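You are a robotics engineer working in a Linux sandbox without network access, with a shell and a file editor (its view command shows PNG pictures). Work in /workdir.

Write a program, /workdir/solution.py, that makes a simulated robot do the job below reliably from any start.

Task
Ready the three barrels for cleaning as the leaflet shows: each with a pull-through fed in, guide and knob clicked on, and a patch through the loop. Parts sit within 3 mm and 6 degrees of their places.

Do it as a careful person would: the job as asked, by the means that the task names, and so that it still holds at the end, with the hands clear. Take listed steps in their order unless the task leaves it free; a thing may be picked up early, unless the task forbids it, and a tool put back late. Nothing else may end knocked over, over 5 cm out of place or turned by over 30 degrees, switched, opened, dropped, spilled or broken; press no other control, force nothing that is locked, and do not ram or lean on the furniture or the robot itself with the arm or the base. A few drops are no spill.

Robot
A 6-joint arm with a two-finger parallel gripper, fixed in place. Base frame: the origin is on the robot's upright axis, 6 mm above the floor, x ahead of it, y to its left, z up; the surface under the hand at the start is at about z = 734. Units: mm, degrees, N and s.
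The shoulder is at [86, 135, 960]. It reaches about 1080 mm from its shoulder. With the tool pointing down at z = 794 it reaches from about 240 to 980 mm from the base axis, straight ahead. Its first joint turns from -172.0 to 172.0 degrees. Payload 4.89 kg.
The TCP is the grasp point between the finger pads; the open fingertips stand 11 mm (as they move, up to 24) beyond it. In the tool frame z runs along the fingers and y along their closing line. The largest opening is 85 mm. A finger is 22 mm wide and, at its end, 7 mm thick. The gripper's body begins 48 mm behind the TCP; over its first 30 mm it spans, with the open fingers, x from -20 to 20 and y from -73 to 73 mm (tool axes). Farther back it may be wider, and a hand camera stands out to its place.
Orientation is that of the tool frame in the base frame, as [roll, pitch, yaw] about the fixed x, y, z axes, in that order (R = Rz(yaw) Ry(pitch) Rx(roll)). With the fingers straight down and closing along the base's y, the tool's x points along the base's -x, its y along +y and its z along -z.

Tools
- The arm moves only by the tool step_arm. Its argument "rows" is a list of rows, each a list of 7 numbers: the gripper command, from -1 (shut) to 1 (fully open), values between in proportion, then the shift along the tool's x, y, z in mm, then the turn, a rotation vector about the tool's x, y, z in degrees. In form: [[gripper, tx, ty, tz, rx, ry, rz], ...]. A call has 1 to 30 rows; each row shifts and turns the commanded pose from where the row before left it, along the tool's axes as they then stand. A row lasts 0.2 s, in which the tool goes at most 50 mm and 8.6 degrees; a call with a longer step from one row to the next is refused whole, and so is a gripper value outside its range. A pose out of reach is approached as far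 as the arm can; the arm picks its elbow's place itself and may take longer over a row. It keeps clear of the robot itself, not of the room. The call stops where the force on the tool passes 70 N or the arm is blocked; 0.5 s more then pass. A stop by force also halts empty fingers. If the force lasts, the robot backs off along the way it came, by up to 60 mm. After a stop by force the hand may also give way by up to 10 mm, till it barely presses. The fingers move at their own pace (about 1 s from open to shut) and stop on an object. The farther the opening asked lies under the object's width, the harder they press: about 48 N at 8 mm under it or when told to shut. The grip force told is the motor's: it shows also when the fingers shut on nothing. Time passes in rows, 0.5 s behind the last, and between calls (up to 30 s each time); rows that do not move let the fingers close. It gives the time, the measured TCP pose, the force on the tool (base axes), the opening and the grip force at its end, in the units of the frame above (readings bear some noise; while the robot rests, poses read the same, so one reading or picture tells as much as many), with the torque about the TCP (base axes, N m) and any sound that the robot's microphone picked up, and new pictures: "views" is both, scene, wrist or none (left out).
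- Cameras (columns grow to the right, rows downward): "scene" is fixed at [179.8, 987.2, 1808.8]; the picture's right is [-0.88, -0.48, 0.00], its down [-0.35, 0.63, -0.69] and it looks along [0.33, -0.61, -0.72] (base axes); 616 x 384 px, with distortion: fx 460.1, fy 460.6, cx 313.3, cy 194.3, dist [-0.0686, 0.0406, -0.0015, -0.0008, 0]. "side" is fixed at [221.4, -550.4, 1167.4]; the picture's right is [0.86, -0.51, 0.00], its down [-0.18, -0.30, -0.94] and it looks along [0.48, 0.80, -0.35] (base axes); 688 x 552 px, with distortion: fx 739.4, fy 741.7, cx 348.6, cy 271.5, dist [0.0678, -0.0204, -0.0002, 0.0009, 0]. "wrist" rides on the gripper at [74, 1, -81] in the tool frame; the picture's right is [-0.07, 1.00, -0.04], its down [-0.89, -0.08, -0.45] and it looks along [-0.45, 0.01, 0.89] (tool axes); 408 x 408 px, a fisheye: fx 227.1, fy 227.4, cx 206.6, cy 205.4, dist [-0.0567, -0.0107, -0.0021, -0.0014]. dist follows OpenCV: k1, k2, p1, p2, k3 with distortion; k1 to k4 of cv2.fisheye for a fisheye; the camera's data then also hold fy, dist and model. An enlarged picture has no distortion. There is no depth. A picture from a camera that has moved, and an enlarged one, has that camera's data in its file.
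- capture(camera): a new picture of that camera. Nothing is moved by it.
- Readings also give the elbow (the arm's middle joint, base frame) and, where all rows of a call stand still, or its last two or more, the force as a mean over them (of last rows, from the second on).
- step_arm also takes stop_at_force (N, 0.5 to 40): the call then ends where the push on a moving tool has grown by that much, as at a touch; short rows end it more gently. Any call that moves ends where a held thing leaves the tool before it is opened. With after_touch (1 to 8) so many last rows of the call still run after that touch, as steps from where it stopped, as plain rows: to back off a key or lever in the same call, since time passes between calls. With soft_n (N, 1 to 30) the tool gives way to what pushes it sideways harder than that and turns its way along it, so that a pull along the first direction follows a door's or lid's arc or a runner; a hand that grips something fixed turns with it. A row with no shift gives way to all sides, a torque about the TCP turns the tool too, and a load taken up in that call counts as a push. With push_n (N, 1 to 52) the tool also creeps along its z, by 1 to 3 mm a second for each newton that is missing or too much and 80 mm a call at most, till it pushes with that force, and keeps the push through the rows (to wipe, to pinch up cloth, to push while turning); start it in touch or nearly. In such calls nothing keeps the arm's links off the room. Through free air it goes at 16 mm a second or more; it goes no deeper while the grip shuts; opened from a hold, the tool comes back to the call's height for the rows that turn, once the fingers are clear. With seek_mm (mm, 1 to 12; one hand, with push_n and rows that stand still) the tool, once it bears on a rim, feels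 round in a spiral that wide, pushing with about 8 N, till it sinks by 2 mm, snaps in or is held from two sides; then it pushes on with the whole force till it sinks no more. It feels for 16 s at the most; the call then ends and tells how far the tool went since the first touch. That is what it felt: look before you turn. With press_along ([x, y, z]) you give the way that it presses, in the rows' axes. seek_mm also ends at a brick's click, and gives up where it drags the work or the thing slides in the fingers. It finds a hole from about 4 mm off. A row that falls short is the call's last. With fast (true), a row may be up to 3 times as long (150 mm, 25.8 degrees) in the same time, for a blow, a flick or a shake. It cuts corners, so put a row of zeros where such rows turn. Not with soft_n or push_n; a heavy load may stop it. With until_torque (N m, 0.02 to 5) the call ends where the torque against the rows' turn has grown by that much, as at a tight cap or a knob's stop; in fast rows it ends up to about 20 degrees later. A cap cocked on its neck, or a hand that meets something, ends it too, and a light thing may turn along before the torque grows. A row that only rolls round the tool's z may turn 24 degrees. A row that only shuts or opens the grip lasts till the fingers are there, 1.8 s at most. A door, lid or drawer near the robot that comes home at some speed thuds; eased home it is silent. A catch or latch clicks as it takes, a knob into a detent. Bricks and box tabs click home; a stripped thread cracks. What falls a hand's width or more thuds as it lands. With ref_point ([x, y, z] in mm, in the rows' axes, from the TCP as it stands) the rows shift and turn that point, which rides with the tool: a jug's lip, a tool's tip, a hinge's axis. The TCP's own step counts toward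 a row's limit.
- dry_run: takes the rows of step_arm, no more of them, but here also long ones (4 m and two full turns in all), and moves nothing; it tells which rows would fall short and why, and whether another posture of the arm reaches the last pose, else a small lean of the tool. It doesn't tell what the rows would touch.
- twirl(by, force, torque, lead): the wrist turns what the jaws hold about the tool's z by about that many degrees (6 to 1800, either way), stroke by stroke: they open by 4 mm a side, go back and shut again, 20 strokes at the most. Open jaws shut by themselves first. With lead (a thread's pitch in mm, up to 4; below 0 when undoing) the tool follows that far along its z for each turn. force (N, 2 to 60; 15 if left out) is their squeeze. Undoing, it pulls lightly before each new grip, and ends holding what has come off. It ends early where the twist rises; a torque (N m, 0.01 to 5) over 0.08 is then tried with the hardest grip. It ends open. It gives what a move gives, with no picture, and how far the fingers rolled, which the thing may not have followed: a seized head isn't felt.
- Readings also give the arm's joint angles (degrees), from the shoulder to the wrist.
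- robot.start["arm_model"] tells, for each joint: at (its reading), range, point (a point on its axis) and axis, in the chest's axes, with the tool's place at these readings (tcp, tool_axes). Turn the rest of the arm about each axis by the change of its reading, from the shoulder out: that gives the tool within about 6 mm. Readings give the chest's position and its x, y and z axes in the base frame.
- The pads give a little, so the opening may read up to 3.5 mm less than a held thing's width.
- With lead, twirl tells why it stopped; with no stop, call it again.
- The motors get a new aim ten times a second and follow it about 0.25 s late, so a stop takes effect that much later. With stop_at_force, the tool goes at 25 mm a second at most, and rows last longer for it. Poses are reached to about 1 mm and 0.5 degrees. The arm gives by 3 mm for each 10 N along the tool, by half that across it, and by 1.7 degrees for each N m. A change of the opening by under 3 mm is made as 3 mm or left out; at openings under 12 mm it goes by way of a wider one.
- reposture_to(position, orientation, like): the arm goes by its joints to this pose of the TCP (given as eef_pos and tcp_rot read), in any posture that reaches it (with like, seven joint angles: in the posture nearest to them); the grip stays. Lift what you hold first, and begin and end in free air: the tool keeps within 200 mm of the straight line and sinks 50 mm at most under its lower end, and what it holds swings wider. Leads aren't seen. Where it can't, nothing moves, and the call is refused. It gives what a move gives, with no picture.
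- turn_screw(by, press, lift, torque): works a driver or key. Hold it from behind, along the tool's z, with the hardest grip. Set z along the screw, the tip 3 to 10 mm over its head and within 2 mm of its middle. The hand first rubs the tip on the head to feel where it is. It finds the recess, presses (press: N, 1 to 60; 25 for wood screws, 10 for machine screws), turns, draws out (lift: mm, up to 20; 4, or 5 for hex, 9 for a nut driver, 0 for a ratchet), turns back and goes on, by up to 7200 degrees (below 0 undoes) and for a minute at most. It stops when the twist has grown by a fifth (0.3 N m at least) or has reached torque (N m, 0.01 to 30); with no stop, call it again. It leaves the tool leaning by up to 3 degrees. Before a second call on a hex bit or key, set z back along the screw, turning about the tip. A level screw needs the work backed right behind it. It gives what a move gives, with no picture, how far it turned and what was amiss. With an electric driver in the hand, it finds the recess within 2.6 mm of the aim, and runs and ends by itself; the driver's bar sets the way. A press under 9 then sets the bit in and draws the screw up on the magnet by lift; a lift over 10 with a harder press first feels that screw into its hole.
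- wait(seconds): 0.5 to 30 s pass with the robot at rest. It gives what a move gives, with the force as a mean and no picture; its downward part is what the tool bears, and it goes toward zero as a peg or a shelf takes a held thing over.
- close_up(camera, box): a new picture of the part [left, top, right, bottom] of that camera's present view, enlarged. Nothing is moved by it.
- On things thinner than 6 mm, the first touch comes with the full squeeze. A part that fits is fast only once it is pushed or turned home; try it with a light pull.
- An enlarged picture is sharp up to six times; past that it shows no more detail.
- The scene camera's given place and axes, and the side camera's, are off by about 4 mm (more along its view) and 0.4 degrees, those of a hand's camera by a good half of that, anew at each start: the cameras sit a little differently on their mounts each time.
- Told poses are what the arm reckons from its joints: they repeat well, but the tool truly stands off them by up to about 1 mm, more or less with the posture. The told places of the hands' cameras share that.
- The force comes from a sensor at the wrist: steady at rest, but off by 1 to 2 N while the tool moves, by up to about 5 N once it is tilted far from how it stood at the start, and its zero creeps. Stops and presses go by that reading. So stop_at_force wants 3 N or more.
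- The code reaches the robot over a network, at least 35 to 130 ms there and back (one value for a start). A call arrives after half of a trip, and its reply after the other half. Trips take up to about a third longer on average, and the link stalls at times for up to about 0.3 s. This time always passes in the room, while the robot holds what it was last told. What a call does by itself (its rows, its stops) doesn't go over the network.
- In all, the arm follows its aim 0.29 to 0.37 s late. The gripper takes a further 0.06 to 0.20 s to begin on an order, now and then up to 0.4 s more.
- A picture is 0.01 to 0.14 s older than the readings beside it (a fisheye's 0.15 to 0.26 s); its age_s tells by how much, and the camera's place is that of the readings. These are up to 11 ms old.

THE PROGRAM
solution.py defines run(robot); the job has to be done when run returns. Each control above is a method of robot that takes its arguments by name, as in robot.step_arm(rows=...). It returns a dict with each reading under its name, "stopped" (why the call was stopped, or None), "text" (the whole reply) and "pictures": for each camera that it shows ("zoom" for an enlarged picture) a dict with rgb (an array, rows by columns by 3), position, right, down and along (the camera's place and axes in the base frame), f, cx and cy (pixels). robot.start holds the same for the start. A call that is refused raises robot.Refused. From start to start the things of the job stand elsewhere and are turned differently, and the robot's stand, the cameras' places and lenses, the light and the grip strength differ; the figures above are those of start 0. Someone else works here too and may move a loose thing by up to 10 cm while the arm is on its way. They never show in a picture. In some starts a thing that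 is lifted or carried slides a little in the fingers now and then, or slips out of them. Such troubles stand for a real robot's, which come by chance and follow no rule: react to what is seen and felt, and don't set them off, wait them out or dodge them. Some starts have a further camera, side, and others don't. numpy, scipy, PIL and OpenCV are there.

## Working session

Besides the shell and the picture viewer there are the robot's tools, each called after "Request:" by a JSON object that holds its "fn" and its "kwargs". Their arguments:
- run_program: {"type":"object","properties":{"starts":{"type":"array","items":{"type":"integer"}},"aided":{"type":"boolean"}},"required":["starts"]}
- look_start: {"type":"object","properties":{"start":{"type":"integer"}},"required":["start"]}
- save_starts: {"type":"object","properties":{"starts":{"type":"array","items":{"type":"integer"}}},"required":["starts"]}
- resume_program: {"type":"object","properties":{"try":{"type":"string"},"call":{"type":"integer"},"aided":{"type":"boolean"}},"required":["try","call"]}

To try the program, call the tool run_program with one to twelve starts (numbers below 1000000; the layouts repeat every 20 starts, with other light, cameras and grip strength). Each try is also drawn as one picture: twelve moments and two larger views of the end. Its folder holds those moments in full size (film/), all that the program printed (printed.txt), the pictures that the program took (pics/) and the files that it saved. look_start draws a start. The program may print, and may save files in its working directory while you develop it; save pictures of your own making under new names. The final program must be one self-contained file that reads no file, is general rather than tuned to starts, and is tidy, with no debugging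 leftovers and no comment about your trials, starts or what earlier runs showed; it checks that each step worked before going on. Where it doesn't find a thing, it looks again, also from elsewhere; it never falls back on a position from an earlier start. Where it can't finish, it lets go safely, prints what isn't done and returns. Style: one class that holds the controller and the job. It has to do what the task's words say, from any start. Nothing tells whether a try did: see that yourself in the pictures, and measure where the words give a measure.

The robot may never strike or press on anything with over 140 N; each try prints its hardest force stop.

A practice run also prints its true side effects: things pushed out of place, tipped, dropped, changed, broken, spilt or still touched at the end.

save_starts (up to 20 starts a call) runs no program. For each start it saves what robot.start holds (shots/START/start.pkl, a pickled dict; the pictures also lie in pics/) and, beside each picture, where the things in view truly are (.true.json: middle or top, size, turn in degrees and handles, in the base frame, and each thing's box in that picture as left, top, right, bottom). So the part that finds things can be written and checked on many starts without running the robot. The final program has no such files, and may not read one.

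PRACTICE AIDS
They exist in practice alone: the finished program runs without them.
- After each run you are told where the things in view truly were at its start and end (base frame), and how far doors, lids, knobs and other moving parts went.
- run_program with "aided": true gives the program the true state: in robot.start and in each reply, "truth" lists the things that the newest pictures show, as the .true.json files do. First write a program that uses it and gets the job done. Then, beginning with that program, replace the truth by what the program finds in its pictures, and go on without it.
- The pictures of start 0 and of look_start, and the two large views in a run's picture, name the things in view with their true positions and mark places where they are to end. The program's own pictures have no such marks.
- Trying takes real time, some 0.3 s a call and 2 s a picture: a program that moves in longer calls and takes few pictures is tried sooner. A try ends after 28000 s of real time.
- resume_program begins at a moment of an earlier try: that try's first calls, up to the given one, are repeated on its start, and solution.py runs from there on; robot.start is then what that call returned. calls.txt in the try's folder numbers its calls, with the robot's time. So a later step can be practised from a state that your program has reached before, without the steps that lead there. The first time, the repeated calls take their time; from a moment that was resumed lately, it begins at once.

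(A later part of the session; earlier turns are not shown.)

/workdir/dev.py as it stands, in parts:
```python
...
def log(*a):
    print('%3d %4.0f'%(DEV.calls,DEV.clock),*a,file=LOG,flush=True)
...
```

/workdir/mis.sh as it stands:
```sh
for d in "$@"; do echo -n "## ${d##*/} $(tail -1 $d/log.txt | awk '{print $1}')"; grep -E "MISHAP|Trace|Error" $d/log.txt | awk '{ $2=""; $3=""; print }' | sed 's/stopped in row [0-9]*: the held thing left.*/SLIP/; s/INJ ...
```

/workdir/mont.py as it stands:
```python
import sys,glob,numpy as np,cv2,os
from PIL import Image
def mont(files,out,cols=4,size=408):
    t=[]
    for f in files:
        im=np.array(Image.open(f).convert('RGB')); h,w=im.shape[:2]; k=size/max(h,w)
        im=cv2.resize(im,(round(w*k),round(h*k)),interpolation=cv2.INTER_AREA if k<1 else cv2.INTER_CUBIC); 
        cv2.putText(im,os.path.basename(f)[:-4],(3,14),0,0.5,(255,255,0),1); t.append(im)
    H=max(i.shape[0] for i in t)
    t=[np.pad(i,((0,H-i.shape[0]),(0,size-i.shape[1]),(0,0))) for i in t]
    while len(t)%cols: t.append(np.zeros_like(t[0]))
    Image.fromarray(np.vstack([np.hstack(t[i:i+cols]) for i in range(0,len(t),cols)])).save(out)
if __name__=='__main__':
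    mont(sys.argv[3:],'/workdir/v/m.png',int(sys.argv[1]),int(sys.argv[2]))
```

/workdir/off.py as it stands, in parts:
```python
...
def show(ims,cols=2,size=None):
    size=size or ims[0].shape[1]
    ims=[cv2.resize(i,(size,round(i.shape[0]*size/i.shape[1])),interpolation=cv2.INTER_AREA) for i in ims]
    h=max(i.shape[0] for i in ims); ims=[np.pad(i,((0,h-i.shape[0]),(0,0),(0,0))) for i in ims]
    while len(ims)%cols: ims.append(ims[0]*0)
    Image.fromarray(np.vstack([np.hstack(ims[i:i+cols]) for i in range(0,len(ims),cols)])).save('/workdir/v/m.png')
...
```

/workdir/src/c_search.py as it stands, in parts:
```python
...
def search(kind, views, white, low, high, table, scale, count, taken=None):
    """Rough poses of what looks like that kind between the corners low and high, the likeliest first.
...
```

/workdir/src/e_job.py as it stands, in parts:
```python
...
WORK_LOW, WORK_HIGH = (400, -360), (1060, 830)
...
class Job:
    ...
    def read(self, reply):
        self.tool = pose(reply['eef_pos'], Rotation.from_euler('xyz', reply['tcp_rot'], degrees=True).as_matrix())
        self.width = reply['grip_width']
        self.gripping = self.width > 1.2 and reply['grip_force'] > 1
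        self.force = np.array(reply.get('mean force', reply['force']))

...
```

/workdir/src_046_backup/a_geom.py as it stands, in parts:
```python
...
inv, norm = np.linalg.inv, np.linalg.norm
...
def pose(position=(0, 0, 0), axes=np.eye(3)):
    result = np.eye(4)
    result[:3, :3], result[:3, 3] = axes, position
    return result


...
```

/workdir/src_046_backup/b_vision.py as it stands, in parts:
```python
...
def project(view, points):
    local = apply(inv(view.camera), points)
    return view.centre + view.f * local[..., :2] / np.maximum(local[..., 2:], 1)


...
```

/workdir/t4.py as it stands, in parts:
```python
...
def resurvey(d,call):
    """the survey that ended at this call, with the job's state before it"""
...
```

Request:
{"fn": "run_program", "kwargs": {"starts": [80,82,83,84,85,86,87,88,89,90], "aided": true}}

```text
start 80: the program ran to its end; ended at 1456 s after 1026 calls; force stops 0; side effects: none; picture: runs/048_start80/film.png
truly, at the start (base frame, mm): cleaning stand middle [753.0, 162.0, 758.0], turned -103.0 degrees; pistol barrel middle [667.0, 471.0, 757.0], turned -86.0 degrees; pull-through middle [557.0, 161.0, 757.0], turned 1.0 degrees; rolled patch middle [569.0, -37.0, 768.0], turned -85.0 degrees; pistol barrel middle [710.0, 472.0, 757.0], turned -92.0 degrees; pull-through middle [585.0, 161.0, 757.0], turned -179.0 degrees; rolled patch middle [588.0, -94.0, 768.0], turned 24.0 degrees; pistol barrel middle [772.0, 492.0, 757.0], turned -84.0 degrees; pull-through middle [616.0, 162.0, 757.0], turned 1.0 degrees; rolled patch middle [611.0, -144.0, 768.0], turned 24.0 degrees; bore guide middle [657.0, -105.0, 753.0], turned -81.0 degrees; pull knob middle [578.0, 480.0, 754.0], turned 124.0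 degrees; bore guide middle [707.0, -97.0, 753.0], turned -81.0 degrees; pull knob middle [569.0, 423.0, 754.0], turned 170.0 degrees; bore guide middle [757.0, -89.0, 753.0], turned -81.0 degrees; pull knob middle [561.0, 366.0, 754.0], turned 170.0 degrees
truly, at the end (base frame, mm): cleaning stand middle [753.0, 162.0, 758.0], turned -103.0 degrees; pistol barrel middle [807.0, 168.0, 774.0], turned -103.0 degrees; pull-through middle [801.0, 144.0, 777.0], turned -12.0 degrees; rolled patch middle [772.0, 10.0, 779.0], turned -84.0 degrees; pistol barrel middle [707.0, 190.0, 777.0], turned -16.0 degrees; pull-through middle [586.0, 161.0, 757.0], turned -179.0 degrees; rolled patch middle [588.0, -94.0, 768.0], turned 24.0 degrees; pistol barrel middle [772.0, 492.0, 757.0], turned -85.0 degrees; pull-through middle [616.0, 162.0, 757.0], turned 1.0 degrees; rolled patch middle [611.0, -144.0, 768.0], turned 24.0 degrees; bore guide middle [785.0, 70.0, 779.0], turned 170.0 degrees; pull knob middle [578.0, 480.0, 754.0], turned 161.0 degrees; bore guide middle [707.0, -97.0, 753.0], turned -46.0 degrees; pull knob middle [569.0, 423.0, 754.0], turned 161.0 degrees; bore guide middle [758.0, -89.0, 753.0], turned -142.0 degrees; pull knob middle [835.0, 294.0, 777.0], turned 146.0 degrees
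Not done: barrel in 2 of the 3 lanes.
Not done: guide in 2 of the 3 lanes.
Not done: pull-through in 2 of the 3 lanes.
Not done: knob in 2 of the 3 lanes.
Not done: patch in 2 of the 3 lanes.
calls 1026 pics 340 real 1468 cpu 95

start 82: the program ran to its end; ended at 1911 s after 1083 calls; force stops 0; side effects: none; picture: runs/048_start82/film.png
truly, at the start (base frame, mm): cleaning stand middle [841.0, 234.0, 756.0], turned -91.0 degrees; pistol barrel middle [811.0, 560.0, 755.0], turned -92.0 degrees; pull-through middle [663.0, 246.0, 756.0], turned -179.0 degrees; rolled patch middle [708.0, -11.0, 767.0], turned -132.0 degrees; pistol barrel middle [872.0, 544.0, 755.0], turned -88.0 degrees; pull-through middle [696.0, 247.0, 756.0], turned 1.0 degrees; rolled patch middle [709.0, -35.0, 767.0], turned 89.0 degrees; pistol barrel middle [923.0, 557.0, 755.0], turned -92.0 degrees; pull-through middle [729.0, 247.0, 756.0], turned 1.0 degrees; rolled patch middle [726.0, -96.0, 767.0], turned -158.0 degrees; bore guide middle [659.0, 584.0, 749.0], turned -168.0 degrees; pull knob middle [798.0, -38.0, 752.0], turned 18.0 degrees; bore guide middle [670.0, 529.0, 749.0], turned -168.0 degrees; pull knob middle [855.0, -29.0, 752.0], turned 100.0 degrees; bore guide middle [681.0, 474.0, 749.0], turned -168.0 degrees; pull knob middle [912.0, -21.0, 752.0], turned 100.0 degrees
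truly, at the end (base frame, mm): cleaning stand middle [841.0, 234.0, 756.0], turned -91.0 degrees; pistol barrel middle [897.0, 252.0, 773.0], turned -91.0 degrees; pull-through middle [897.0, 224.0, 777.0], turned 178.0 degrees; rolled patch middle [893.0, 75.0, 779.0], turned -151.0 degrees; pistol barrel middle [841.0, 252.0, 773.0], turned -91.0 degrees; pull-through middle [841.0, 225.0, 777.0], turned -1.0 degrees; rolled patch middle [836.0, 76.0, 779.0], turned 87.0 degrees; pistol barrel middle [786.0, 254.0, 773.0], turned -91.0 degrees; pull-through middle [785.0, 227.0, 777.0], turned -1.0 degrees; rolled patch middle [726.0, -96.0, 767.0], turned -158.0 degrees; bore guide middle [783.0, 145.0, 779.0], turned -68.0 degrees; pull knob middle [900.0, 391.0, 777.0], turned 152.0 degrees; bore guide middle [839.0, 143.0, 779.0], turned -19.0 degrees; pull knob middle [844.0, 392.0, 777.0], turned 89.0 degrees; bore guide middle [895.0, 143.0, 779.0], turned 166.0 degrees; pull knob middle [869.0, 248.0, 755.0], turned 157.0 degrees
Not done: knob in 1 of the 3 lanes.
Not done: patch in 1 of the 3 lanes.
calls 1083 pics 409 real 2091 cpu 228

start 83: the program ran to its end; ended at 1873 s after 1159 calls; force stops 0; side effects: none; picture: runs/048_start83/film.png
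truly, at the start (base frame, mm): cleaning stand middle [792.0, 230.0, 766.0], turned -79.0 degrees; pistol barrel middle [688.0, 510.0, 764.0], turned -76.0 degrees; pull-through middle [606.0, 156.0, 765.0], turned 2.0 degrees; rolled patch middle [697.0, -60.0, 775.0], turned 39.0 degrees; pistol barrel middle [735.0, 522.0, 764.0], turned -76.0 degrees; pull-through middle [635.0, 157.0, 765.0], turned 2.0 degrees; rolled patch middle [698.0, -84.0, 775.0], turned 176.0 degrees; pistol barrel middle [783.0, 533.0, 764.0], turned -76.0 degrees; pull-through middle [663.0, 158.0, 765.0], turned 2.0 degrees; rolled patch middle [695.0, -141.0, 775.0], turned -44.0 degrees; bore guide middle [813.0, -119.0, 761.0], turned 83.0 degrees; pull knob middle [611.0, 551.0, 762.0], turned -177.0 degrees; bore guide middle [866.0, -105.0, 760.0], turned -81.0 degrees; pull knob middle [614.0, 488.0, 762.0], turned -177.0 degrees; bore guide middle [920.0, -97.0, 760.0], turned -81.0 degrees; pull knob middle [617.0, 426.0, 762.0], turned -177.0 degrees
truly, at the end (base frame, mm): cleaning stand middle [792.0, 230.0, 766.0], turned -79.0 degrees; pistol barrel middle [837.0, 255.0, 780.0], turned -79.0 degrees; pull-through middle [745.0, 213.0, 784.0], turned -168.0 degrees; rolled patch middle [772.0, 87.0, 785.0], turned -62.0 degrees; pistol barrel middle [789.0, 247.0, 780.0], turned -79.0 degrees; pull-through middle [794.0, 224.0, 784.0], turned 12.0 degrees; rolled patch middle [866.0, 106.0, 785.0], turned 177.0 degrees; pistol barrel middle [741.0, 237.0, 780.0], turned -79.0 degrees; pull-through middle [842.0, 232.0, 784.0], turned 12.0 degrees; rolled patch middle [819.0, 97.0, 785.0], turned -54.0 degrees; bore guide middle [855.0, 162.0, 786.0], turned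 -133.0 degrees; pull knob middle [717.0, 355.0, 783.0], turned 139.0 degrees; bore guide middle [807.0, 154.0, 786.0], turned 110.0 degrees; pull knob middle [765.0, 366.0, 783.0], turned -169.0 degrees; bore guide middle [760.0, 144.0, 786.0], turned -1.0 degrees; pull knob middle [813.0, 375.0, 783.0], turned 159.0 degrees
calls 1159 pics 449 real 2462 cpu 444

start 84: the program ran to its end; ended at 3858 s after 2144 calls; force stops 0; side effects: none; picture: runs/048_start84/film.png
truly, at the start (base frame, mm): cleaning stand middle [860.0, 193.0, 761.0], turned -82.0 degrees; pistol barrel middle [827.0, 490.0, 760.0], turned -75.0 degrees; pull-through middle [683.0, 161.0, 761.0], turned 176.0 degrees; rolled patch middle [705.0, -62.0, 771.0], turned -66.0 degrees; pistol barrel middle [874.0, 503.0, 760.0], turned -75.0 degrees; pull-through middle [711.0, 159.0, 761.0], turned 176.0 degrees; rolled patch middle [662.0, -109.0, 771.0], turned 178.0 degrees; pistol barrel middle [921.0, 515.0, 760.0], turned -75.0 degrees; pull-through middle [740.0, 157.0, 761.0], turned -4.0 degrees; rolled patch middle [692.0, -125.0, 771.0], turned 16.0 degrees; bore guide middle [708.0, 616.0, 757.0], turned 8.0 degrees; pull knob middle [777.0, -114.0, 758.0], turned 124.0 degrees; bore guide middle [716.0, 562.0, 757.0], turned 6.0 degrees; pull knob middle [828.0, -81.0, 758.0], turned 124.0 degrees; bore guide middle [723.0, 509.0, 757.0], turned 8.0 degrees; pull knob middle [878.0, -48.0, 758.0], turned 124.0 degrees
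truly, at the end (base frame, mm): cleaning stand middle [864.0, 194.0, 761.0], turned -82.0 degrees; pistol barrel middle [910.0, 216.0, 776.0], turned -82.0 degrees; pull-through middle [913.0, 192.0, 780.0], turned 9.0 degrees; rolled patch middle [705.0, -62.0, 771.0], turned -66.0 degrees; pistol barrel middle [855.0, 204.0, 772.0], turned 11.0 degrees; pull-through middle [883.0, 75.0, 795.0], turned 15.0 degrees; rolled patch middle [931.0, 66.0, 781.0], turned 176.0 degrees; pistol barrel middle [814.0, 203.0, 776.0], turned -82.0 degrees; pull-through middle [817.0, 181.0, 780.0], turned 9.0 degrees; rolled patch middle [692.0, -125.0, 771.0], turned 16.0 degrees; bore guide middle [828.0, 109.0, 781.0], turned -164.0 degrees; pull knob middle [845.0, 164.0, 760.0], turned -171.0 degrees; bore guide middle [873.0, 113.0, 790.0], turned 13.0 degrees; pull knob middle [893.0, 335.0, 779.0], turned 8.0 degrees; bore guide middle [924.0, 123.0, 781.0], turned -34.0 degrees; pull knob middle [868.0, 199.0, 761.0], turned 6.0 degrees
Not done: barrel in 1 of the 3 lanes.
Not done: guide in 1 of the 3 lanes.
Not done: pull-through in 1 of the 3 lanes.
Not done: knob in 2 of the 3 lanes.
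Not done: patch in 2 of the 3 lanes.
calls 2144 pics 822 real 4029 cpu 471

start 85: the program ran to its end; ended at 2144 s after 1322 calls; force stops 0; side effects: none; picture: runs/048_start85/film.png
truly, at the start (base frame, mm): cleaning stand middle [843.0, 253.0, 774.0], turned -83.0 degrees; pistol barrel middle [801.0, 574.0, 773.0], turned -88.0 degrees; pull-through middle [657.0, 264.0, 774.0], turned -177.0 degrees; rolled patch middle [666.0, 67.0, 785.0], turned 42.0 degrees; pistol barrel middle [855.0, 576.0, 773.0], turned -88.0 degrees; pull-through middle [690.0, 265.0, 774.0], turned 3.0 degrees; rolled patch middle [648.0, 8.0, 785.0], turned 19.0 degrees; pistol barrel middle [910.0, 577.0, 773.0], turned -88.0 degrees; pull-through middle [721.0, 267.0, 774.0], turned 3.0 degrees; rolled patch middle [663.0, -34.0, 785.0], turned -168.0 degrees; bore guide middle [751.0, -86.0, 769.0], turned -76.0 degrees; pull knob middle [685.0, 611.0, 769.0], turned -1.0 degrees; bore guide middle [682.0, 499.0, 769.0], turned -159.0 degrees; pull knob middle [683.0, 555.0, 769.0], turned -1.0 degrees; bore guide middle [848.0, -43.0, 769.0], turned -56.0 degrees; pull knob middle [800.0, -64.0, 769.0], turned 115.0 degrees
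truly, at the end (base frame, mm): cleaning stand middle [843.0, 253.0, 774.0], turned -83.0 degrees; pistol barrel middle [894.0, 278.0, 791.0], turned -83.0 degrees; pull-through middle [897.0, 253.0, 795.0], turned -173.0 degrees; rolled patch middle [666.0, 67.0, 785.0], turned 42.0 degrees; pistol barrel middle [840.0, 270.0, 791.0], turned -84.0 degrees; pull-through middle [844.0, 245.0, 795.0], turned 7.0 degrees; rolled patch middle [860.0, 102.0, 796.0], turned 24.0 degrees; pistol barrel middle [787.0, 265.0, 791.0], turned -83.0 degrees; pull-through middle [790.0, 239.0, 795.0], turned 7.0 degrees; rolled patch middle [806.0, 95.0, 796.0], turned -132.0 degrees; bore guide middle [908.0, 173.0, 796.0], turned -148.0 degrees; pull knob middle [825.0, 406.0, 794.0], turned -173.0 degrees; bore guide middle [799.0, 160.0, 796.0], turned -173.0 degrees; pull knob middle [876.0, 414.0, 794.0], turned 13.0 degrees; bore guide middle [852.0, 165.0, 796.0], turned -153.0 degrees; pull knob middle [772.0, 400.0, 794.0], turned 168.0 degrees
Not done: knob in 1 of the 3 lanes.
Not done: patch in 1 of the 3 lanes.
calls 1322 pics 493 real 2245 cpu 189

start 86: the program ran to its end; ended at 2122 s after 1183 calls; force stops 0; side effects: none; picture: runs/048_start86/film.png
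truly, at the start (base frame, mm): cleaning stand middle [841.0, 208.0, 757.0], turned -92.0 degrees; pistol barrel middle [739.0, 524.0, 756.0], turned -87.0 degrees; pull-through middle [654.0, 209.0, 756.0], turned 3.0 degrees; rolled patch middle [695.0, -40.0, 768.0], turned -76.0 degrees; pistol barrel middle [794.0, 527.0, 756.0], turned -87.0 degrees; pull-through middle [685.0, 211.0, 756.0], turned 3.0 degrees; rolled patch middle [712.0, -111.0, 768.0], turned 2.0 degrees; pistol barrel middle [849.0, 530.0, 756.0], turned -87.0 degrees; pull-through middle [717.0, 213.0, 756.0], turned 3.0 degrees; rolled patch middle [724.0, -159.0, 768.0], turned -23.0 degrees; bore guide middle [615.0, 558.0, 751.0], turned -175.0 degrees; pull knob middle [836.0, -28.0, 751.0], turned -79.0 degrees; bore guide middle [621.0, 509.0, 751.0], turned -173.0 degrees; pull knob middle [892.0, -16.0, 751.0], turned -79.0 degrees; bore guide middle [627.0, 459.0, 751.0], turned -172.0 degrees; pull knob middle [949.0, -4.0, 751.0], turned -79.0 degrees
truly, at the end (base frame, mm): cleaning stand middle [841.0, 208.0, 757.0], turned -92.0 degrees; pistol barrel middle [896.0, 225.0, 774.0], turned -92.0 degrees; pull-through middle [896.0, 198.0, 778.0], turned -1.0 degrees; rolled patch middle [890.0, 52.0, 779.0], turned -70.0 degrees; pistol barrel middle [842.0, 227.0, 774.0], turned -92.0 degrees; pull-through middle [841.0, 200.0, 778.0], turned -2.0 degrees; rolled patch middle [835.0, 55.0, 779.0], turned 4.0 degrees; pistol barrel middle [786.0, 229.0, 774.0], turned -92.0 degrees; pull-through middle [786.0, 203.0, 778.0], turned -1.0 degrees; rolled patch middle [780.0, 57.0, 779.0], turned -23.0 degrees; bore guide middle [783.0, 122.0, 780.0], turned 178.0 degrees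; pull knob middle [791.0, 366.0, 777.0], turned -2.0 degrees; bore guide middle [838.0, 120.0, 780.0], turned -143.0 degrees; pull knob middle [901.0, 361.0, 777.0], turned 159.0 degrees; bore guide middle [893.0, 118.0, 780.0], turned -164.0 degrees; pull knob middle [848.0, 363.0, 777.0], turned 164.0 degrees
calls 1183 pics 451 real 2424 cpu 394

start 87: the program ran to its end; ended at 2080 s after 1228 calls; force stops 1, the hardest at 90 N; side effects: pt cable board hangs over the edge; picture: runs/048_start87/film.png
truly, at the start (base frame, mm): cleaning stand middle [792.0, 200.0, 767.0], turned -98.0 degrees; pistol barrel middle [693.0, 515.0, 766.0], turned -101.0 degrees; pull-through middle [570.0, 216.0, 766.0], turned 173.0 degrees; rolled patch middle [569.0, -43.0, 777.0], turned 18.0 degrees; pistol barrel middle [743.0, 505.0, 766.0], turned -101.0 degrees; pull-through middle [599.0, 212.0, 766.0], turned 173.0 degrees; rolled patch middle [551.0, -58.0, 777.0], turned -71.0 degrees; pistol barrel middle [793.0, 495.0, 766.0], turned -101.0 degrees; pull-through middle [629.0, 209.0, 766.0], turned -7.0 degrees; rolled patch middle [549.0, -98.0, 777.0], turned 18.0 degrees; bore guide middle [734.0, -80.0, 761.0], turned -87.0 degrees; pull knob middle [610.0, 576.0, 762.0], turned 180.0 degrees; bore guide middle [788.0, -77.0, 761.0], turned -87.0 degrees; pull knob middle [611.0, 519.0, 763.0], turned 72.0 degrees; bore guide middle [842.0, -74.0, 761.0], turned -87.0 degrees; pull knob middle [612.0, 462.0, 762.0], turned 180.0 degrees
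truly, at the end (base frame, mm): cleaning stand middle [792.0, 200.0, 767.0], turned -98.0 degrees; pistol barrel middle [844.0, 209.0, 782.0], turned -98.0 degrees; pull-through middle [740.0, 199.0, 786.0], turned -8.0 degrees; rolled patch middle [721.0, 65.0, 788.0], turned 20.0 degrees; pistol barrel middle [794.0, 217.0, 782.0], turned -98.0 degrees; pull-through middle [841.0, 184.0, 786.0], turned 172.0 degrees; rolled patch middle [822.0, 51.0, 788.0], turned -71.0 degrees; pistol barrel middle [744.0, 224.0, 782.0], turned -98.0 degrees; pull-through middle [790.0, 192.0, 786.0], turned 172.0 degrees; rolled patch middle [770.0, 58.0, 788.0], turned 17.0 degrees; bore guide middle [830.0, 111.0, 788.0], turned -8.0 degrees; pull knob middle [811.0, 343.0, 785.0], turned 148.0 degrees; bore guide middle [780.0, 119.0, 788.0], turned -90.0 degrees; pull knob middle [861.0, 335.0, 785.0], turned 148.0 degrees; bore guide middle [730.0, 126.0, 788.0], turned -77.0 degrees; pull knob middle [761.0, 350.0, 785.0], turned -8.0 degrees
calls 1228 pics 494 real 2909 cpu 715

start 88: the program ran to its end; ended at 1896 s after 1000 calls; force stops 0; side effects: pt guide1 was dropped, not set down; picture: runs/048_start88/film.png
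truly, at the start (base frame, mm): cleaning stand middle [837.0, 244.0, 769.0], turned -86.0 degrees; pistol barrel middle [794.0, 541.0, 767.0], turned -93.0 degrees; pull-through middle [645.0, 253.0, 768.0], turned -174.0 degrees; rolled patch middle [792.0, -31.0, 778.0], turned 31.0 degrees; pistol barrel middle [844.0, 538.0, 767.0], turned -93.0 degrees; pull-through middle [675.0, 256.0, 768.0], turned 6.0 degrees; rolled patch middle [739.0, -58.0, 778.0], turned 137.0 degrees; pistol barrel middle [894.0, 535.0, 767.0], turned -93.0 degrees; pull-through middle [704.0, 259.0, 768.0], turned 6.0 degrees; rolled patch middle [746.0, -88.0, 778.0], turned 83.0 degrees; bore guide middle [859.0, 4.0, 763.0], turned -96.0 degrees; pull knob middle [641.0, 576.0, 764.0], turned -167.0 degrees; bore guide middle [916.0, 23.0, 763.0], turned -95.0 degrees; pull knob middle [653.0, 519.0, 764.0], turned -162.0 degrees; bore guide middle [968.0, -7.0, 763.0], turned 24.0 degrees; pull knob middle [669.0, 450.0, 764.0], turned -167.0 degrees
truly, at the end (base frame, mm): cleaning stand middle [837.0, 244.0, 769.0], turned -86.0 degrees; pistol barrel middle [886.0, 265.0, 784.0], turned -86.0 degrees; pull-through middle [888.0, 241.0, 787.0], turned 5.0 degrees; rolled patch middle [792.0, -31.0, 778.0], turned 31.0 degrees; pistol barrel middle [836.0, 261.0, 784.0], turned -86.0 degrees; pull-through middle [838.0, 236.0, 787.0], turned 4.0 degrees; rolled patch middle [897.0, 108.0, 789.0], turned 135.0 degrees; pistol barrel middle [786.0, 257.0, 784.0], turned -86.0 degrees; pull-through middle [704.0, 259.0, 768.0], turned 6.0 degrees; rolled patch middle [848.0, 105.0, 789.0], turned 80.0 degrees; bore guide middle [893.0, 168.0, 789.0], turned -134.0 degrees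; pull knob middle [641.0, 576.0, 764.0], turned -168.0 degrees; bore guide middle [891.0, 64.0, 759.0], turned 84.0 degrees; pull knob middle [877.0, 389.0, 787.0], turned 5.0 degrees; bore guide middle [843.0, 164.0, 789.0], turned 1.0 degrees; pull knob middle [828.0, 385.0, 787.0], turned -13.0 degrees
Not done: guide in 1 of the 3 lanes.
Not done: pull-through in 1 of the 3 lanes.
Not done: knob in 1 of the 3 lanes.
Not done: patch in 1 of the 3 lanes.
calls 1000 pics 402 real 2632 cpu 706

start 89: the program ran to its end; ended at 1619 s after 1043 calls; force stops 0; side effects: none; picture: runs/048_start89/film.png
truly, at the start (base frame, mm): cleaning stand middle [847.0, 223.0, 769.0], turned -84.0 degrees; pistol barrel middle [772.0, 581.0, 768.0], turned -80.0 degrees; pull-through middle [670.0, 235.0, 768.0], turned -180.0 degrees; rolled patch middle [736.0, 39.0, 778.0], turned 114.0 degrees; pistol barrel middle [820.0, 589.0, 768.0], turned -80.0 degrees; pull-through middle [699.0, 235.0, 768.0], turned 0.0 degrees; rolled patch middle [726.0, 16.0, 778.0], turned -121.0 degrees; pistol barrel middle [869.0, 598.0, 768.0], turned -80.0 degrees; pull-through middle [728.0, 235.0, 768.0], turned 0.0 degrees; rolled patch middle [709.0, -19.0, 778.0], turned 80.0 degrees; bore guide middle [816.0, -22.0, 763.0], turned -86.0 degrees; pull knob middle [687.0, 563.0, 765.0], turned -2.0 degrees; bore guide middle [871.0, -8.0, 763.0], turned -82.0 degrees; pull knob middle [684.0, 503.0, 765.0], turned -2.0 degrees; bore guide middle [926.0, 0.0, 763.0], turned -82.0 degrees; pull knob middle [682.0, 442.0, 765.0], turned -2.0 degrees
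truly, at the end (base frame, mm): cleaning stand middle [847.0, 223.0, 769.0], turned -84.0 degrees; pistol barrel middle [894.0, 245.0, 784.0], turned -84.0 degrees; pull-through middle [848.0, 215.0, 787.0], turned -174.0 degrees; rolled patch middle [736.0, 39.0, 778.0], turned 114.0 degrees; pistol barrel middle [846.0, 239.0, 784.0], turned -84.0 degrees; pull-through middle [800.0, 210.0, 787.0], turned 6.0 degrees; rolled patch middle [812.0, 79.0, 789.0], turned -122.0 degrees; pistol barrel middle [797.0, 234.0, 784.0], turned -84.0 degrees; pull-through middle [727.0, 235.0, 768.0], turned 0.0 degrees; rolled patch middle [862.0, 86.0, 789.0], turned 95.0 degrees; bore guide middle [844.0, -74.0, 756.0], turned -109.0 degrees; pull knob middle [686.0, 563.0, 765.0], turned -2.0 degrees; bore guide middle [856.0, 143.0, 789.0], turned -120.0 degrees; pull knob middle [785.0, 357.0, 787.0], turned -174.0 degrees; bore guide middle [807.0, 139.0, 789.0], turned -174.0 degrees; pull knob middle [832.0, 362.0, 787.0], turned -174.0 degrees
Not done: guide in 1 of the 3 lanes.
Not done: pull-through in 1 of the 3 lanes.
Not done: knob in 1 of the 3 lanes.
Not done: patch in 1 of the 3 lanes.
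calls 1043 pics 424 real 1682 cpu 190

start 90: the program ran to its end; ended at 1966 s after 1186 calls; force stops 0; side effects: pt knob0 on the floor; picture: runs/048_start90/film.png
truly, at the start (base frame, mm): cleaning stand middle [834.0, 283.0, 766.0], turned -78.0 degrees; pistol barrel middle [732.0, 543.0, 765.0], turned -71.0 degrees; pull-through middle [661.0, 241.0, 765.0], turned -163.0 degrees; rolled patch middle [701.0, -14.0, 775.0], turned 15.0 degrees; pistol barrel middle [778.0, 560.0, 765.0], turned -71.0 degrees; pull-through middle [689.0, 250.0, 765.0], turned 17.0 degrees; rolled patch middle [721.0, -51.0, 775.0], turned 141.0 degrees; pistol barrel middle [824.0, 576.0, 765.0], turned -71.0 degrees; pull-through middle [716.0, 258.0, 765.0], turned 17.0 degrees; rolled patch middle [722.0, -84.0, 775.0], turned 119.0 degrees; bore guide middle [874.0, 22.0, 762.0], turned -97.0 degrees; pull knob middle [650.0, 651.0, 762.0], turned -19.0 degrees; bore guide middle [927.0, 16.0, 762.0], turned -97.0 degrees; pull knob middle [631.0, 594.0, 762.0], turned -19.0 degrees; bore guide middle [980.0, 10.0, 762.0], turned -97.0 degrees; pull knob middle [612.0, 537.0, 762.0], turned -19.0 degrees
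truly, at the end (base frame, mm): cleaning stand middle [834.0, 283.0, 766.0], turned -78.0 degrees; pistol barrel middle [878.0, 310.0, 781.0], turned -78.0 degrees; pull-through middle [883.0, 286.0, 784.0], turned -169.0 degrees; rolled patch middle [910.0, 161.0, 786.0], turned 18.0 degrees; pistol barrel middle [830.0, 299.0, 781.0], turned -77.0 degrees; pull-through middle [836.0, 276.0, 784.0], turned 13.0 degrees; rolled patch middle [864.0, 150.0, 786.0], turned 139.0 degrees; pistol barrel middle [783.0, 289.0, 781.0], turned -77.0 degrees; pull-through middle [788.0, 266.0, 784.0], turned 13.0 degrees; rolled patch middle [722.0, -84.0, 775.0], turned 119.0 degrees; bore guide middle [898.0, 218.0, 786.0], turned -124.0 degrees; pull knob middle [529.0, 603.0, 14.0], turned 56.0 degrees; bore guide middle [851.0, 207.0, 786.0], turned -29.0 degrees; pull knob middle [804.0, 417.0, 784.0], turned 144.0 degrees; bore guide middle [803.0, 197.0, 786.0], turned -167.0 degrees; pull knob middle [853.0, 427.0, 784.0], turned 117.0 degrees
Not done: knob in 1 of the 3 lanes.
Not done: patch in 1 of the 3 lanes.
calls 1186 pics 469 real 2077 cpu 398
```

```bash
cd /workdir && bash mis.sh runs/048*
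```

```text
## 048_start80 1023 | 84 INJ barrel+ | 165 barrel cannot be put in place as it is held+++++++++++++++++++++++++ | 923 INJ knob

## 048_start82 1080 | 83 INJ barrel+ | 243 INJ guide+ | 412 pull-through does not go into bore | 443 INJ pull-through | 581 pull-through has slid in fingers | 613 INJ pull-through | 645 pull-through does not go into bore | 860 INJ knob | 902 knob lies where it cannot be gripped++++++++++++ | 1004 INJ patch

## 048_start83 1156 | 188 INJ guide+ | 332 INJ pull-through+ | 751 INJ knob | 915 INJ patch | 957 fingers met something on their way | 1013 INJ patch | 1064 SLIP

## 048_start84 2141 | 46 INJ barrel | 271 INJ pull-through+ | 480 INJ knob | 494 knob lies where it cannot be gripped | 571 INJ knob | 661 knob lies where it cannot be gripped | 701 loop is not over cup+ | 753 barrel is not at its place | 828 loop is not over cup++++ | 1019 barrel is not at its place | 1134 knob is not in fingers | 1162 loop is not over cup++ | 1236 barrel is not at its place | 1338 loop is not over cup++++ | 1519 guide is not at its place | 1624 no guide is to be seen+ | 1777 knob is not in fingers | 1805 loop is not over cup+ | 1900 knob is not in fingers | 1932 loop is not over cup | 2068 no knob is to be seen | 2098 INJ patch

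## 048_start85 1319 | 213 INJ guide+ | 431 INJ pull-through | 548 knob is not at its place | 589 INJ knob | 611 knob met something on way down++ | 782 INJ knob | 828 knob is not in fingers | 1002 no knob is to be seen+ | 1134 INJ patch+

## 048_start86 1180 | 122 INJ barrel | 294 INJ guide+ | 449 no guide is to be seen | 554 INJ pull-through+ | 781 INJ knob+ | 1051 INJ patch+

## 048_start87 1225 | 84 INJ barrel | 207 INJ guide+ | 341 INJ pull-through | 384 pull-through has slid in fingers | 407 fingers met something on their way | 437 pull-through does not go into bore | 697 no pull-through is to be seen | 754 INJ pull-through | 791 pull-through does not go into bore | 985 stopped in row 22: force on tool passed its limit at 9 | 1020 INJ knob+

## 048_start88 997 | 179 INJ guide | 331 no guide is to be seen++ | 671 INJ knob+ | 728 knob is not in fingers++

## 048_start89 1040 | 84 INJ barrel | 170 INJ guide | 273 no guide is to be seen | 367 INJ guide | 518 no guide is to be seen+ | 759 INJ knob+ | 938 INJ patch

## 048_start90 1183 | 47 INJ barrel+ | 320 INJ guide | 583 INJ pull-through | 792 INJ knob | 898 no knob is to be seen++
```

```bash
cd /workdir && cat > lg.sh <<'E'
awk -v a=$2 -v b=$3 '$1>=a && $1<=b' runs/$1/log.txt | grep -v "lane True" | grep -v ===== | awk '{$2=""; print}' | cut -c1-${4:-135}; echo
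E
bash lg.sh 048_start80 150 185; bash lg.sh 048_start85 535 565; bash lg.sh 048_start87 975 990;  awk '$1>=982 && $1<=986' runs/048_start87/moves.txt; bash lg.sh 048_start88 179 240; bash lg.sh 048_start89 367 420
```

```text
155  inspect barrel [702.5 191.1 777.7] 0.85/2 by [-0.2 -1. -1.3] [ 0.8 -0.3 -0.7] err [ 0.6 -0.1 -0.7] d021_ins
155  grasp [-24.3 -0. 18.2] tilt 21 j6 -69 room 8.0 open 26 back 0.0 roll 61 -> 0 0.0s
164  held 0.81 w 12.8 [ 0.3 0.4 -0.4] [ 4.7 0. -0. ] err [ 0.6 -0.1 -1.6] d022_held
165  MISHAP the barrel cannot be put in place as it is held
170  STOP stopped in row 7: the force on the tool changed by as much a of 8 [0.5, -0.3, -3.4]
180  inspect barrel [702.7 191.2 777.7] 0.85/2 by [-0.2 0. -0. ] [ 0.2 0.1 -0.3] err [-0.2 0. -0.7] d023_ins
180  grasp [-24.3 0. 18.2] tilt 25 j6 -69 room 8.1 open 26 back 0.0 roll 61 -> 0 0.0s

540  neck 8.9 err [ 0.6 -1.5 -2.2] [-2 1 0 0 0 0 8 8 10 7 7 7 7 7 7 7] d104_neck
541  knob depth 14.0 0.81 [1.8 0.9 0.7] [0. 0.6 0.2]
544  loop True 0.55 [ 1.2 0.8 -0.8] roll -23 err [ 0.5 -0.4 -2.8] d106_rod
548  inspect knob [881.8 410.8 792.7] 0.82/2 by [2.2 1.6 1.2] [ 0. 0.4 -0.1] err [ 0.8 -0.2 -1.3] d107_ins
548  MISHAP the knob is not at its place
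553  inspect knob [881.8 410.7 792.6] 0.83/2 by [ 0.1 -0.1 -0.1] [0. 0. 0.] err [ 0.8 -0.3 -1.4] d108_ins

975  knob depth 14.2 0.82 [ 0.8 -1.1 0.8] [0. 0.4 0.6]
978  loop True 0.61 [0.1 0.7 0.7] roll 24 err [ 1. -0.8 0.9] d152_rod
982  inspect knob [811.4 342.8 784.8] 0.80/2 by [ 0.1 -0.6 -0. ] [-0. 0.2 0.3] err [ 0.4 -0.2 -0.2] d153_ins
982  AT knob 0 [ 0.1 -0.6 -0. ] [-0. 0.2 0.3]
985  STOP stopped in row 22: the force on the tool passed its limit at of 25 [-12.9, 4.0, 15.2]
985  MISHAP stopped in row 22: the force on the tool passed its limit at 90 N (the readings are from after the stop); the commanded pos

983 [1006.6, 334.3, 888.3] [154.9, -15.4, 75.4] F [-11.66, 5.44, 23.25] M [-0.47, -0.71, -0.07] w 83.5 0.0 7 
985 [978.3, 276.4, 860.4] [-174.4, 16.7, -151.6] F [-12.9, 4.0, 15.2] M [-0.29, -0.34, -0.29] w 82.3 0.0 25 
986 [977.7, 276.4, 860.8] [-174.4, 16.5, -150.7] F [-12.54, 3.9, 15.69] M [-0.38, -0.31, -0.29] w 82.8 0.0 3 
179  MISHAP INJECTED guide
185  inspect guide [911.7 1.2 760. ] -0.38/19 by [-30.8 4. -2.2] [ 0.3 -4.4 -10.4] err [-56.3 8.2 -3. ] d031_ins
205  stock guide [967.9 -6.9 762.5] 0.84 [660.3 548.6 760.6] 0.56
209  inspect guide [968. -6.7 762.4] 0.86/2 by [-0.2 0.1 -0.1] [ 0.2 -0. 179.1] err [ 0. 0.3 -0.6] d032_ins
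209  grasp [-0.9 0. 19.1] tilt 4 j6 84 room 10.0 open 33 back 0.0 roll 0 -> -0 0.0s
216  held 0.63 w 20.8 [-0.1 0.1 0.4] [-0. 0.1 0.6] err [ 0.1 1.3 -0.7] d033_held
222  held 0.79 w 20.8 [ 0.1 0.1 -0.1] [-0. 0.2 -0.6] err [ 0. 0.9 -1.1] d035_held
224  held 0.73 w 20.8 [-0. 0.1 0. ] [-0. 0.2 -0.5] err [-0.1 0.6 -1.4] d036_held
226  heard: snap [1.0, -3.7, -0.4]
234  inspect guide [843. 165.2 788.3] 0.87/2 by [-0.3 -0.2 0.6] [-0. 0.4 0.2] err [-0. 0.2 -0.7] d037_ins
234  AT guide 0 [-0.3 -0.2 0.6] [-0. 0.4 0.2]
238  inspect guide [659.9 547.5 754.5] -0.23/19 by [ 1. -0.6 -6.1] [ -18.6 0.1 -175.8] err [-183.1 382.5 -34.5] d038_ins

367  MISHAP INJECTED guide
374  inspect guide [929.1 0.3 761.2] -0.29/19 by [-0.4 -2.9 -1.3] [ -3.1 -91.3 3. ] err [56.1 18.3 -1.8] d041_ins
394  stock guide [695.9 468.9 763.8] 0.65 [872.9 -18.8 761.6] 0.85
398  inspect guide [872.6 -18.6 762.5] 0.88/2 by [-0.2 -0.2 0.9] [0. 0.3 1.1] err [-0.4 -0.6 -0.5] d042_ins
398  grasp [-0.9 0. 19.1] tilt 0 j6 -110 room 10.0 open 33 back 0.0 roll -0 -> -0 0.0s
404  held 0.77 w 20.9 [-0. 0.1 0.5] [ 0. 0.1 -0.1] err [-0.5 0.5 -0.6] d043_held
410  held 0.80 w 20.9 [-0. -0. 0.1] [-0. 0.2 -0. ] err [ 0.1 -0.1 -1.7] d045_held
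412  held 0.76 w 20.9 [-0.1 -0.1 0.1] [0. 0.1 0.1] err [ 0.4 0.6 -1. ] d046_held
414  heard: snap [-0.1, -4.2, 0.1]
```

```bash
cd /workdir && awk '$1>=977 && $1<=983' runs/048_start87/moves.txt | cut -c1-120; grep -c "IK?" runs/048*/log.txt | tr '\n' ' '; bash lg.sh 048_start84 571 625 120 | head -16; python - <<'E'
import glob,re,numpy as np
for k in ('barrel','guide','knob','patch'):
    E=np.array([[float(x) for x in re.search(r'\[(.*?)\]',l)[1].split()] for d in glob.glob('runs/04[5-8]*') for l in open(d+'/log.txt') if ' AT '+k in l])
    print(k,len(E),E.mean(0).round(1),E.std(0).round(1),np.sort(np.linalg.norm(E,axis=1))[-5:].round(1))
import collections
for d in sorted(glob.glob('runs/04[5-8]*')):
    H=[(l.split()[0],round(np.linalg.norm(eval(re.search(r'F (\[.*?\])',l)[1])))) for l in open(d+'/moves.txt')]
    H=[h for h in H if h[1]>13]
    if H: print(d[5:],H[:6])
E
```

```text
979 [802.6, 297.4, 889.7] [-180.0, 0.0, -98.3] F [0.08, 0.48, -0.2] M [-0.04, 0.0, -0.01] w 85.2 0.0 10 
981 [821.2, 388.4, 889.7] [-179.7, -0.1, 82.2] F [0.04, 0.34, 0.55] M [-0.03, -0.03, 0.01] w 85.2 0.0 25 
983 [1006.6, 334.3, 888.3] [154.9, -15.4, 75.4] F [-11.66, 5.44, 23.25] M [-0.47, -0.71, -0.07] w 83.5 0.0 7 
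runs/048_start80/log.txt:0 runs/048_start82/log.txt:0 runs/048_start83/log.txt:0 runs/048_start84/log.txt:0 runs/048_start85/log.txt:0 runs/048_start86/log.txt:0 runs/048_start87/log.txt:0 runs/048_start88/log.txt:0 runs/048_start89/log.txt:0 runs/048_start90/log.txt:0 571  MISHAP INJECTED knob
581  REVIEW 10 -> 10 80/0.2 82/0.1 89/0.4 82/0.3 83/0.5 81/1.2 73/0.4 84/0.5 81/0.2 83/0.3
589  inspect knob [854.4 181.9 748.5] -0.55/38 by [ 5.4 1.7 -8.1] [ -1.4 -0.6 -154.6] err [-15.6 -14.1 -12.5] d113_ins
609  stock knob [841. 155.6 759.8] 0.75 [ 780.2 -301.6 754.9] 0.58
613  inspect knob [ 767.2 -292. 739.2] -0.29/19 by [-12.2 17.5 7.2] [ 3.1 -137. 95.7] err [ -72.8 -447. -20.8] d114_ins

barrel 118 [-0.   0.1  0.2] [0.3 0.4 0.2] [1.  1.  1.1 1.1 1.2]
guide 113 [-0.4 -0.   0.2] [0.3 0.3 0.3] [1.2 1.3 1.3 1.3 1.3]
knob 100 [ 0.6 -0.2  0.6] [0.7 0.7 0.3] [2.4 2.4 2.5 2.5 2.6]
patch 98 [-0.5  0.1 -0.3] [0.3 0.5 0.5] [1.5 1.6 1.6 1.7 2. ]
045_start51 [('134', 14)]
047_start80 [('178', 16), ('179', 21), ('184', 14), ('185', 26), ('186', 18), ('220', 14)]
047_start82 [('1121', 20)]
047_start83 [('603', 18), ('604', 20)]
047_start84 [('911', 14), ('912', 20)]
047_start87 [('559', 14), ('560', 20), ('561', 27), ('562', 27)]
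048_start83 [('788', 17), ('789', 20), ('1062', 14), ('1064', 18), ('1080', 15), ('1081', 15)]
048_start85 [('824', 14), ('825', 20), ('826', 27), ('827', 27), ('829', 27)]
048_start87 [('983', 27), ('985', 20), ('986', 20)]
048_start88 [('726', 14), ('727', 15), ('729', 15), ('747', 16), ('748', 18), ('750', 18)]
```

```bash
cd /workdir && grep "stock knob" runs/048_start87/log.txt | cut -c1-150; ls runs/048_start87/film | tail -4; python - <<'E'
exec(open('t4.py').read().split("if __name__")[0])
ims=[]
for d,call,kind,xy in (('048_start88',205,'guide',(891,64)),('048_start89',394,'guide',(844,-74))):
    s,vs=resurvey('runs/'+d,call); s.loose=[p for p in s.loose if p.kind!=kind]; g=np.array((*xy,s.table+11))
    R=search(kind,vs,s.white,WORK_LOW,WORK_HIGH,s.table,s.scale,30,s.accounted_for); print([(*r.pose[:2,3].round().astype(int).tolist(),round(float(r.score),2)) for r in R][:16])
    for v in sorted(vs,key=lambda v:norm(project(v,g)-v.centre))[:1]:
        u=project(v,g).astype(int); ims.append(cv2.resize(v.rgb[max(u[1]-60,0):u[1]+60,max(u[0]-60,0):u[0]+60],(400,400),interpolation=cv2.INTER_CUBIC))
ims.append(np.array(Image.open(sorted(glob.glob('runs/048_start87/pics/*scene.png'))[-1]).convert('RGB'))[:300,100:460])
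show(ims,3,450)
E
```

```text
 29   38 stock knob [610.4 575.2 761.9] 0.81 [611.7 518.3 762. ] 0.74 [1040.   303.1  764. ] 0.72
1006 1739 stock knob [613.2 461.4 761.8] 0.74
08_1240s.png
09_1456s.png
10_1798s.png
11_2080s.png
[(642, 165, 0.28), (636, 219, 0.27), (632, 248, 0.24), (691, -288, 0.21), (696, -334, 0.21), (688, -255, 0.2), (608, 242, 0.17), (733, -320, 0.15), (661, 548, 0.15), (620, 274, 0.14), (646, 393, 0.13), (602, 585, 0.13), (614, 194, 0.13), (658, 273, 0.12), (618, 316, 0.12), (676, 399, 0.12)]
[(871, -18, 0.58), (841, -318, 0.42), (841, 690, 0.34), (810, 687, 0.32), (640, -243, 0.26), (589, 621, 0.24), (774, 684, 0.24), (638, -208, 0.23), (642, -274, 0.21), (643, -326, 0.2), (696, 531, 0.2), (692, 474, 0.19), (850, 69, 0.19), (418, 126, 0.18), (649, 268, 0.18), (416, 8, 0.18)]
```

View /workdir/v/m.png

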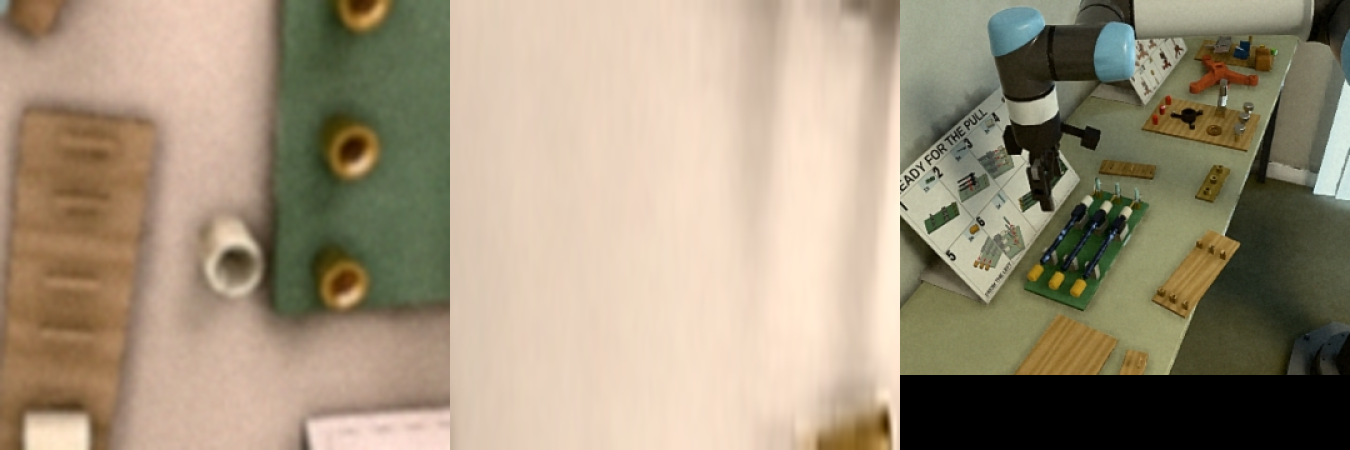

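```bash
cd /workdir && bash lg.sh 048_start88 705 750 125; awk '$1>=722 && $1<=730' runs/048_start88/moves.txt | cut -c1-130; bash lg.sh 048_start84 625 700 110 | grep -v REVIEW | head -14; python mont.py 3 500 $(awk '$1>=705 && $1<=730' runs/048_start88/log.txt | grep -E "_ins|_held" | awk '{print "runs/048_start88/"$NF".png"}' | tail -2) $(awk '$1>=820 && $1<=830' runs/048_start85/log.txt | grep -E "_held" | awk '{print "runs/048_start85/"$NF".png"}' | tail -1)
```

```text
716  stock knob [653. 519.1 762. ] 0.75 [641. 576.2 761.6] 0.75 [762.2 556.9 755. ] 0.77
720  inspect knob [761.4 557.2 754.7] 0.70/2 by [ 0.8 0.4 -0.2] [-0. 0. 0.6] err [ 0.4 0.2 -1.3] d080_ins
720  grasp [ 0. 0. 19.1] tilt 0 j6 75 room 10.0 open 33 back 0.0 roll -0 -> -0 0.0s
728  held 0.28 w 20.8 [0. 0. 0.] [0. 0. 0.] err [ 3.4 -3.9 -1.6] d081_held
728  MISHAP the knob is not in the fingers
733  STOP stopped in row 9: the force on the tool changed by as much a of 9 [-0.6, 0.2, -0.5]
741  inspect knob [757.7 562.6 754.4] 0.72/2 by [ 6. -0.2 -0.2] [ 0. -0. 0.1] err [-0.3 0.6 -1.6] d082_ins
741  grasp [ 0. 0. 19.1] tilt 0 j6 76 room 10.0 open 33 back 0.0 roll -0 -> -0 0.0s
749  held 0.32 w 20.8 [0. 0. 0.] [0. 0. 0.] err [ 2.8 -3.4 -1.8] d083_held
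749  MISHAP the knob is not in the fingers

723 [761.5, 557.2, 775.9] [179.6, 0.2, 134.7] F [-1.1, -0.5, 5.4] M [0.07, -0.17, 0.0] w 33.2 0.2 11 8
724 [762.0, 557.8, 775.6] [179.5, 0.3, 134.2] F [-1.8, 0.4, 8.2] M [0.09, -0.38, 0.03] w 33.5 0.8 2 
725 [762.0, 557.6, 775.6] [179.7, 0.3, 134.6] F [-0.7, 0.1, 10.9] M [0.15, -0.39, -0.03] w 33.5 0.8 2 
726 [761.3, 557.4, 775.7] [179.8, 0.8, 134.6] F [0.0, 0.7, 13.6] M [0.22, -0.36, 0.0] w 33.5 2.4 2 
727 [761.8, 558.0, 776.7] [179.8, 0.9, 134.6] F [0.28, 1.62, 14.88] M [0.14, -0.32, -0.03] w 20.8 56.8 3 
729 [761.8, 558.0, 776.7] [179.8, 0.9, 134.6] F [0.49, 1.96, 15.23] M [0.12, -0.34, -0.01] w 20.8 56.7 3 
730 [761.4, 557.3, 846.8] [-179.3, 0.7, 134.7] F [-0.9, 0.3, -0.6] M [-0.05, -0.14, -0.01] w 20.8 56.3 4 
633  stock knob [841. 155.6 759.8] 0.75 [ 910.4 -203. 751.4] 0.74
637  inspect knob [ 910.1 -198.8 755.1] -0.29/19 by [ 4.2 -3.5 -1.2] [ 38.8 -1.7 -172.9] err [ 70.1 -353.8 -4.
657  stock knob [841. 155.6 759.8] 0.75 [896.1 580.7 758.7] 0.65
661  inspect knob [840.6 155.5 759.8] 0.75/2 by [ 0.1 -0.5 -0.1] [-0. 0.1 -0.3] err [ 0.6 0.5 -0.2] d116_ins
661  no grasp for roll -0 -> -0 0.3s
661  lay_open
661  no grasp for roll -0 -> -0 8.3s
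661  MISHAP the knob lies where it cannot be gripped
666  inspect knob [910.9 567.3 748.1] -0.30/19 by [-15. -13.1 -10.6] [ 0. -12.3 14.9] err [ 20.9 234.3 -30.9] 
686  stock knob [840.6 155.5 759.8] 0.75 [871.6 195.7 759.4] 0.79
690  inspect knob [870.4 195.6 759.7] 0.76/2 by [-0.1 -1.2 0.4] [0. 0.1 1.4] err [ 0.4 -0.4 -1.3] d118_ins
690  grasp [ 0. -0. 19.1] tilt 8 j6 -96 room 2.0 open 33 back 0.0 roll -0 -> -0 0.1s
696  held 0.42 w 20.1 [ 0.1 -0.2 -0.1] [ 0. -0. -0.2] err [ 2.4 0.6 -1.2] d119_held
```

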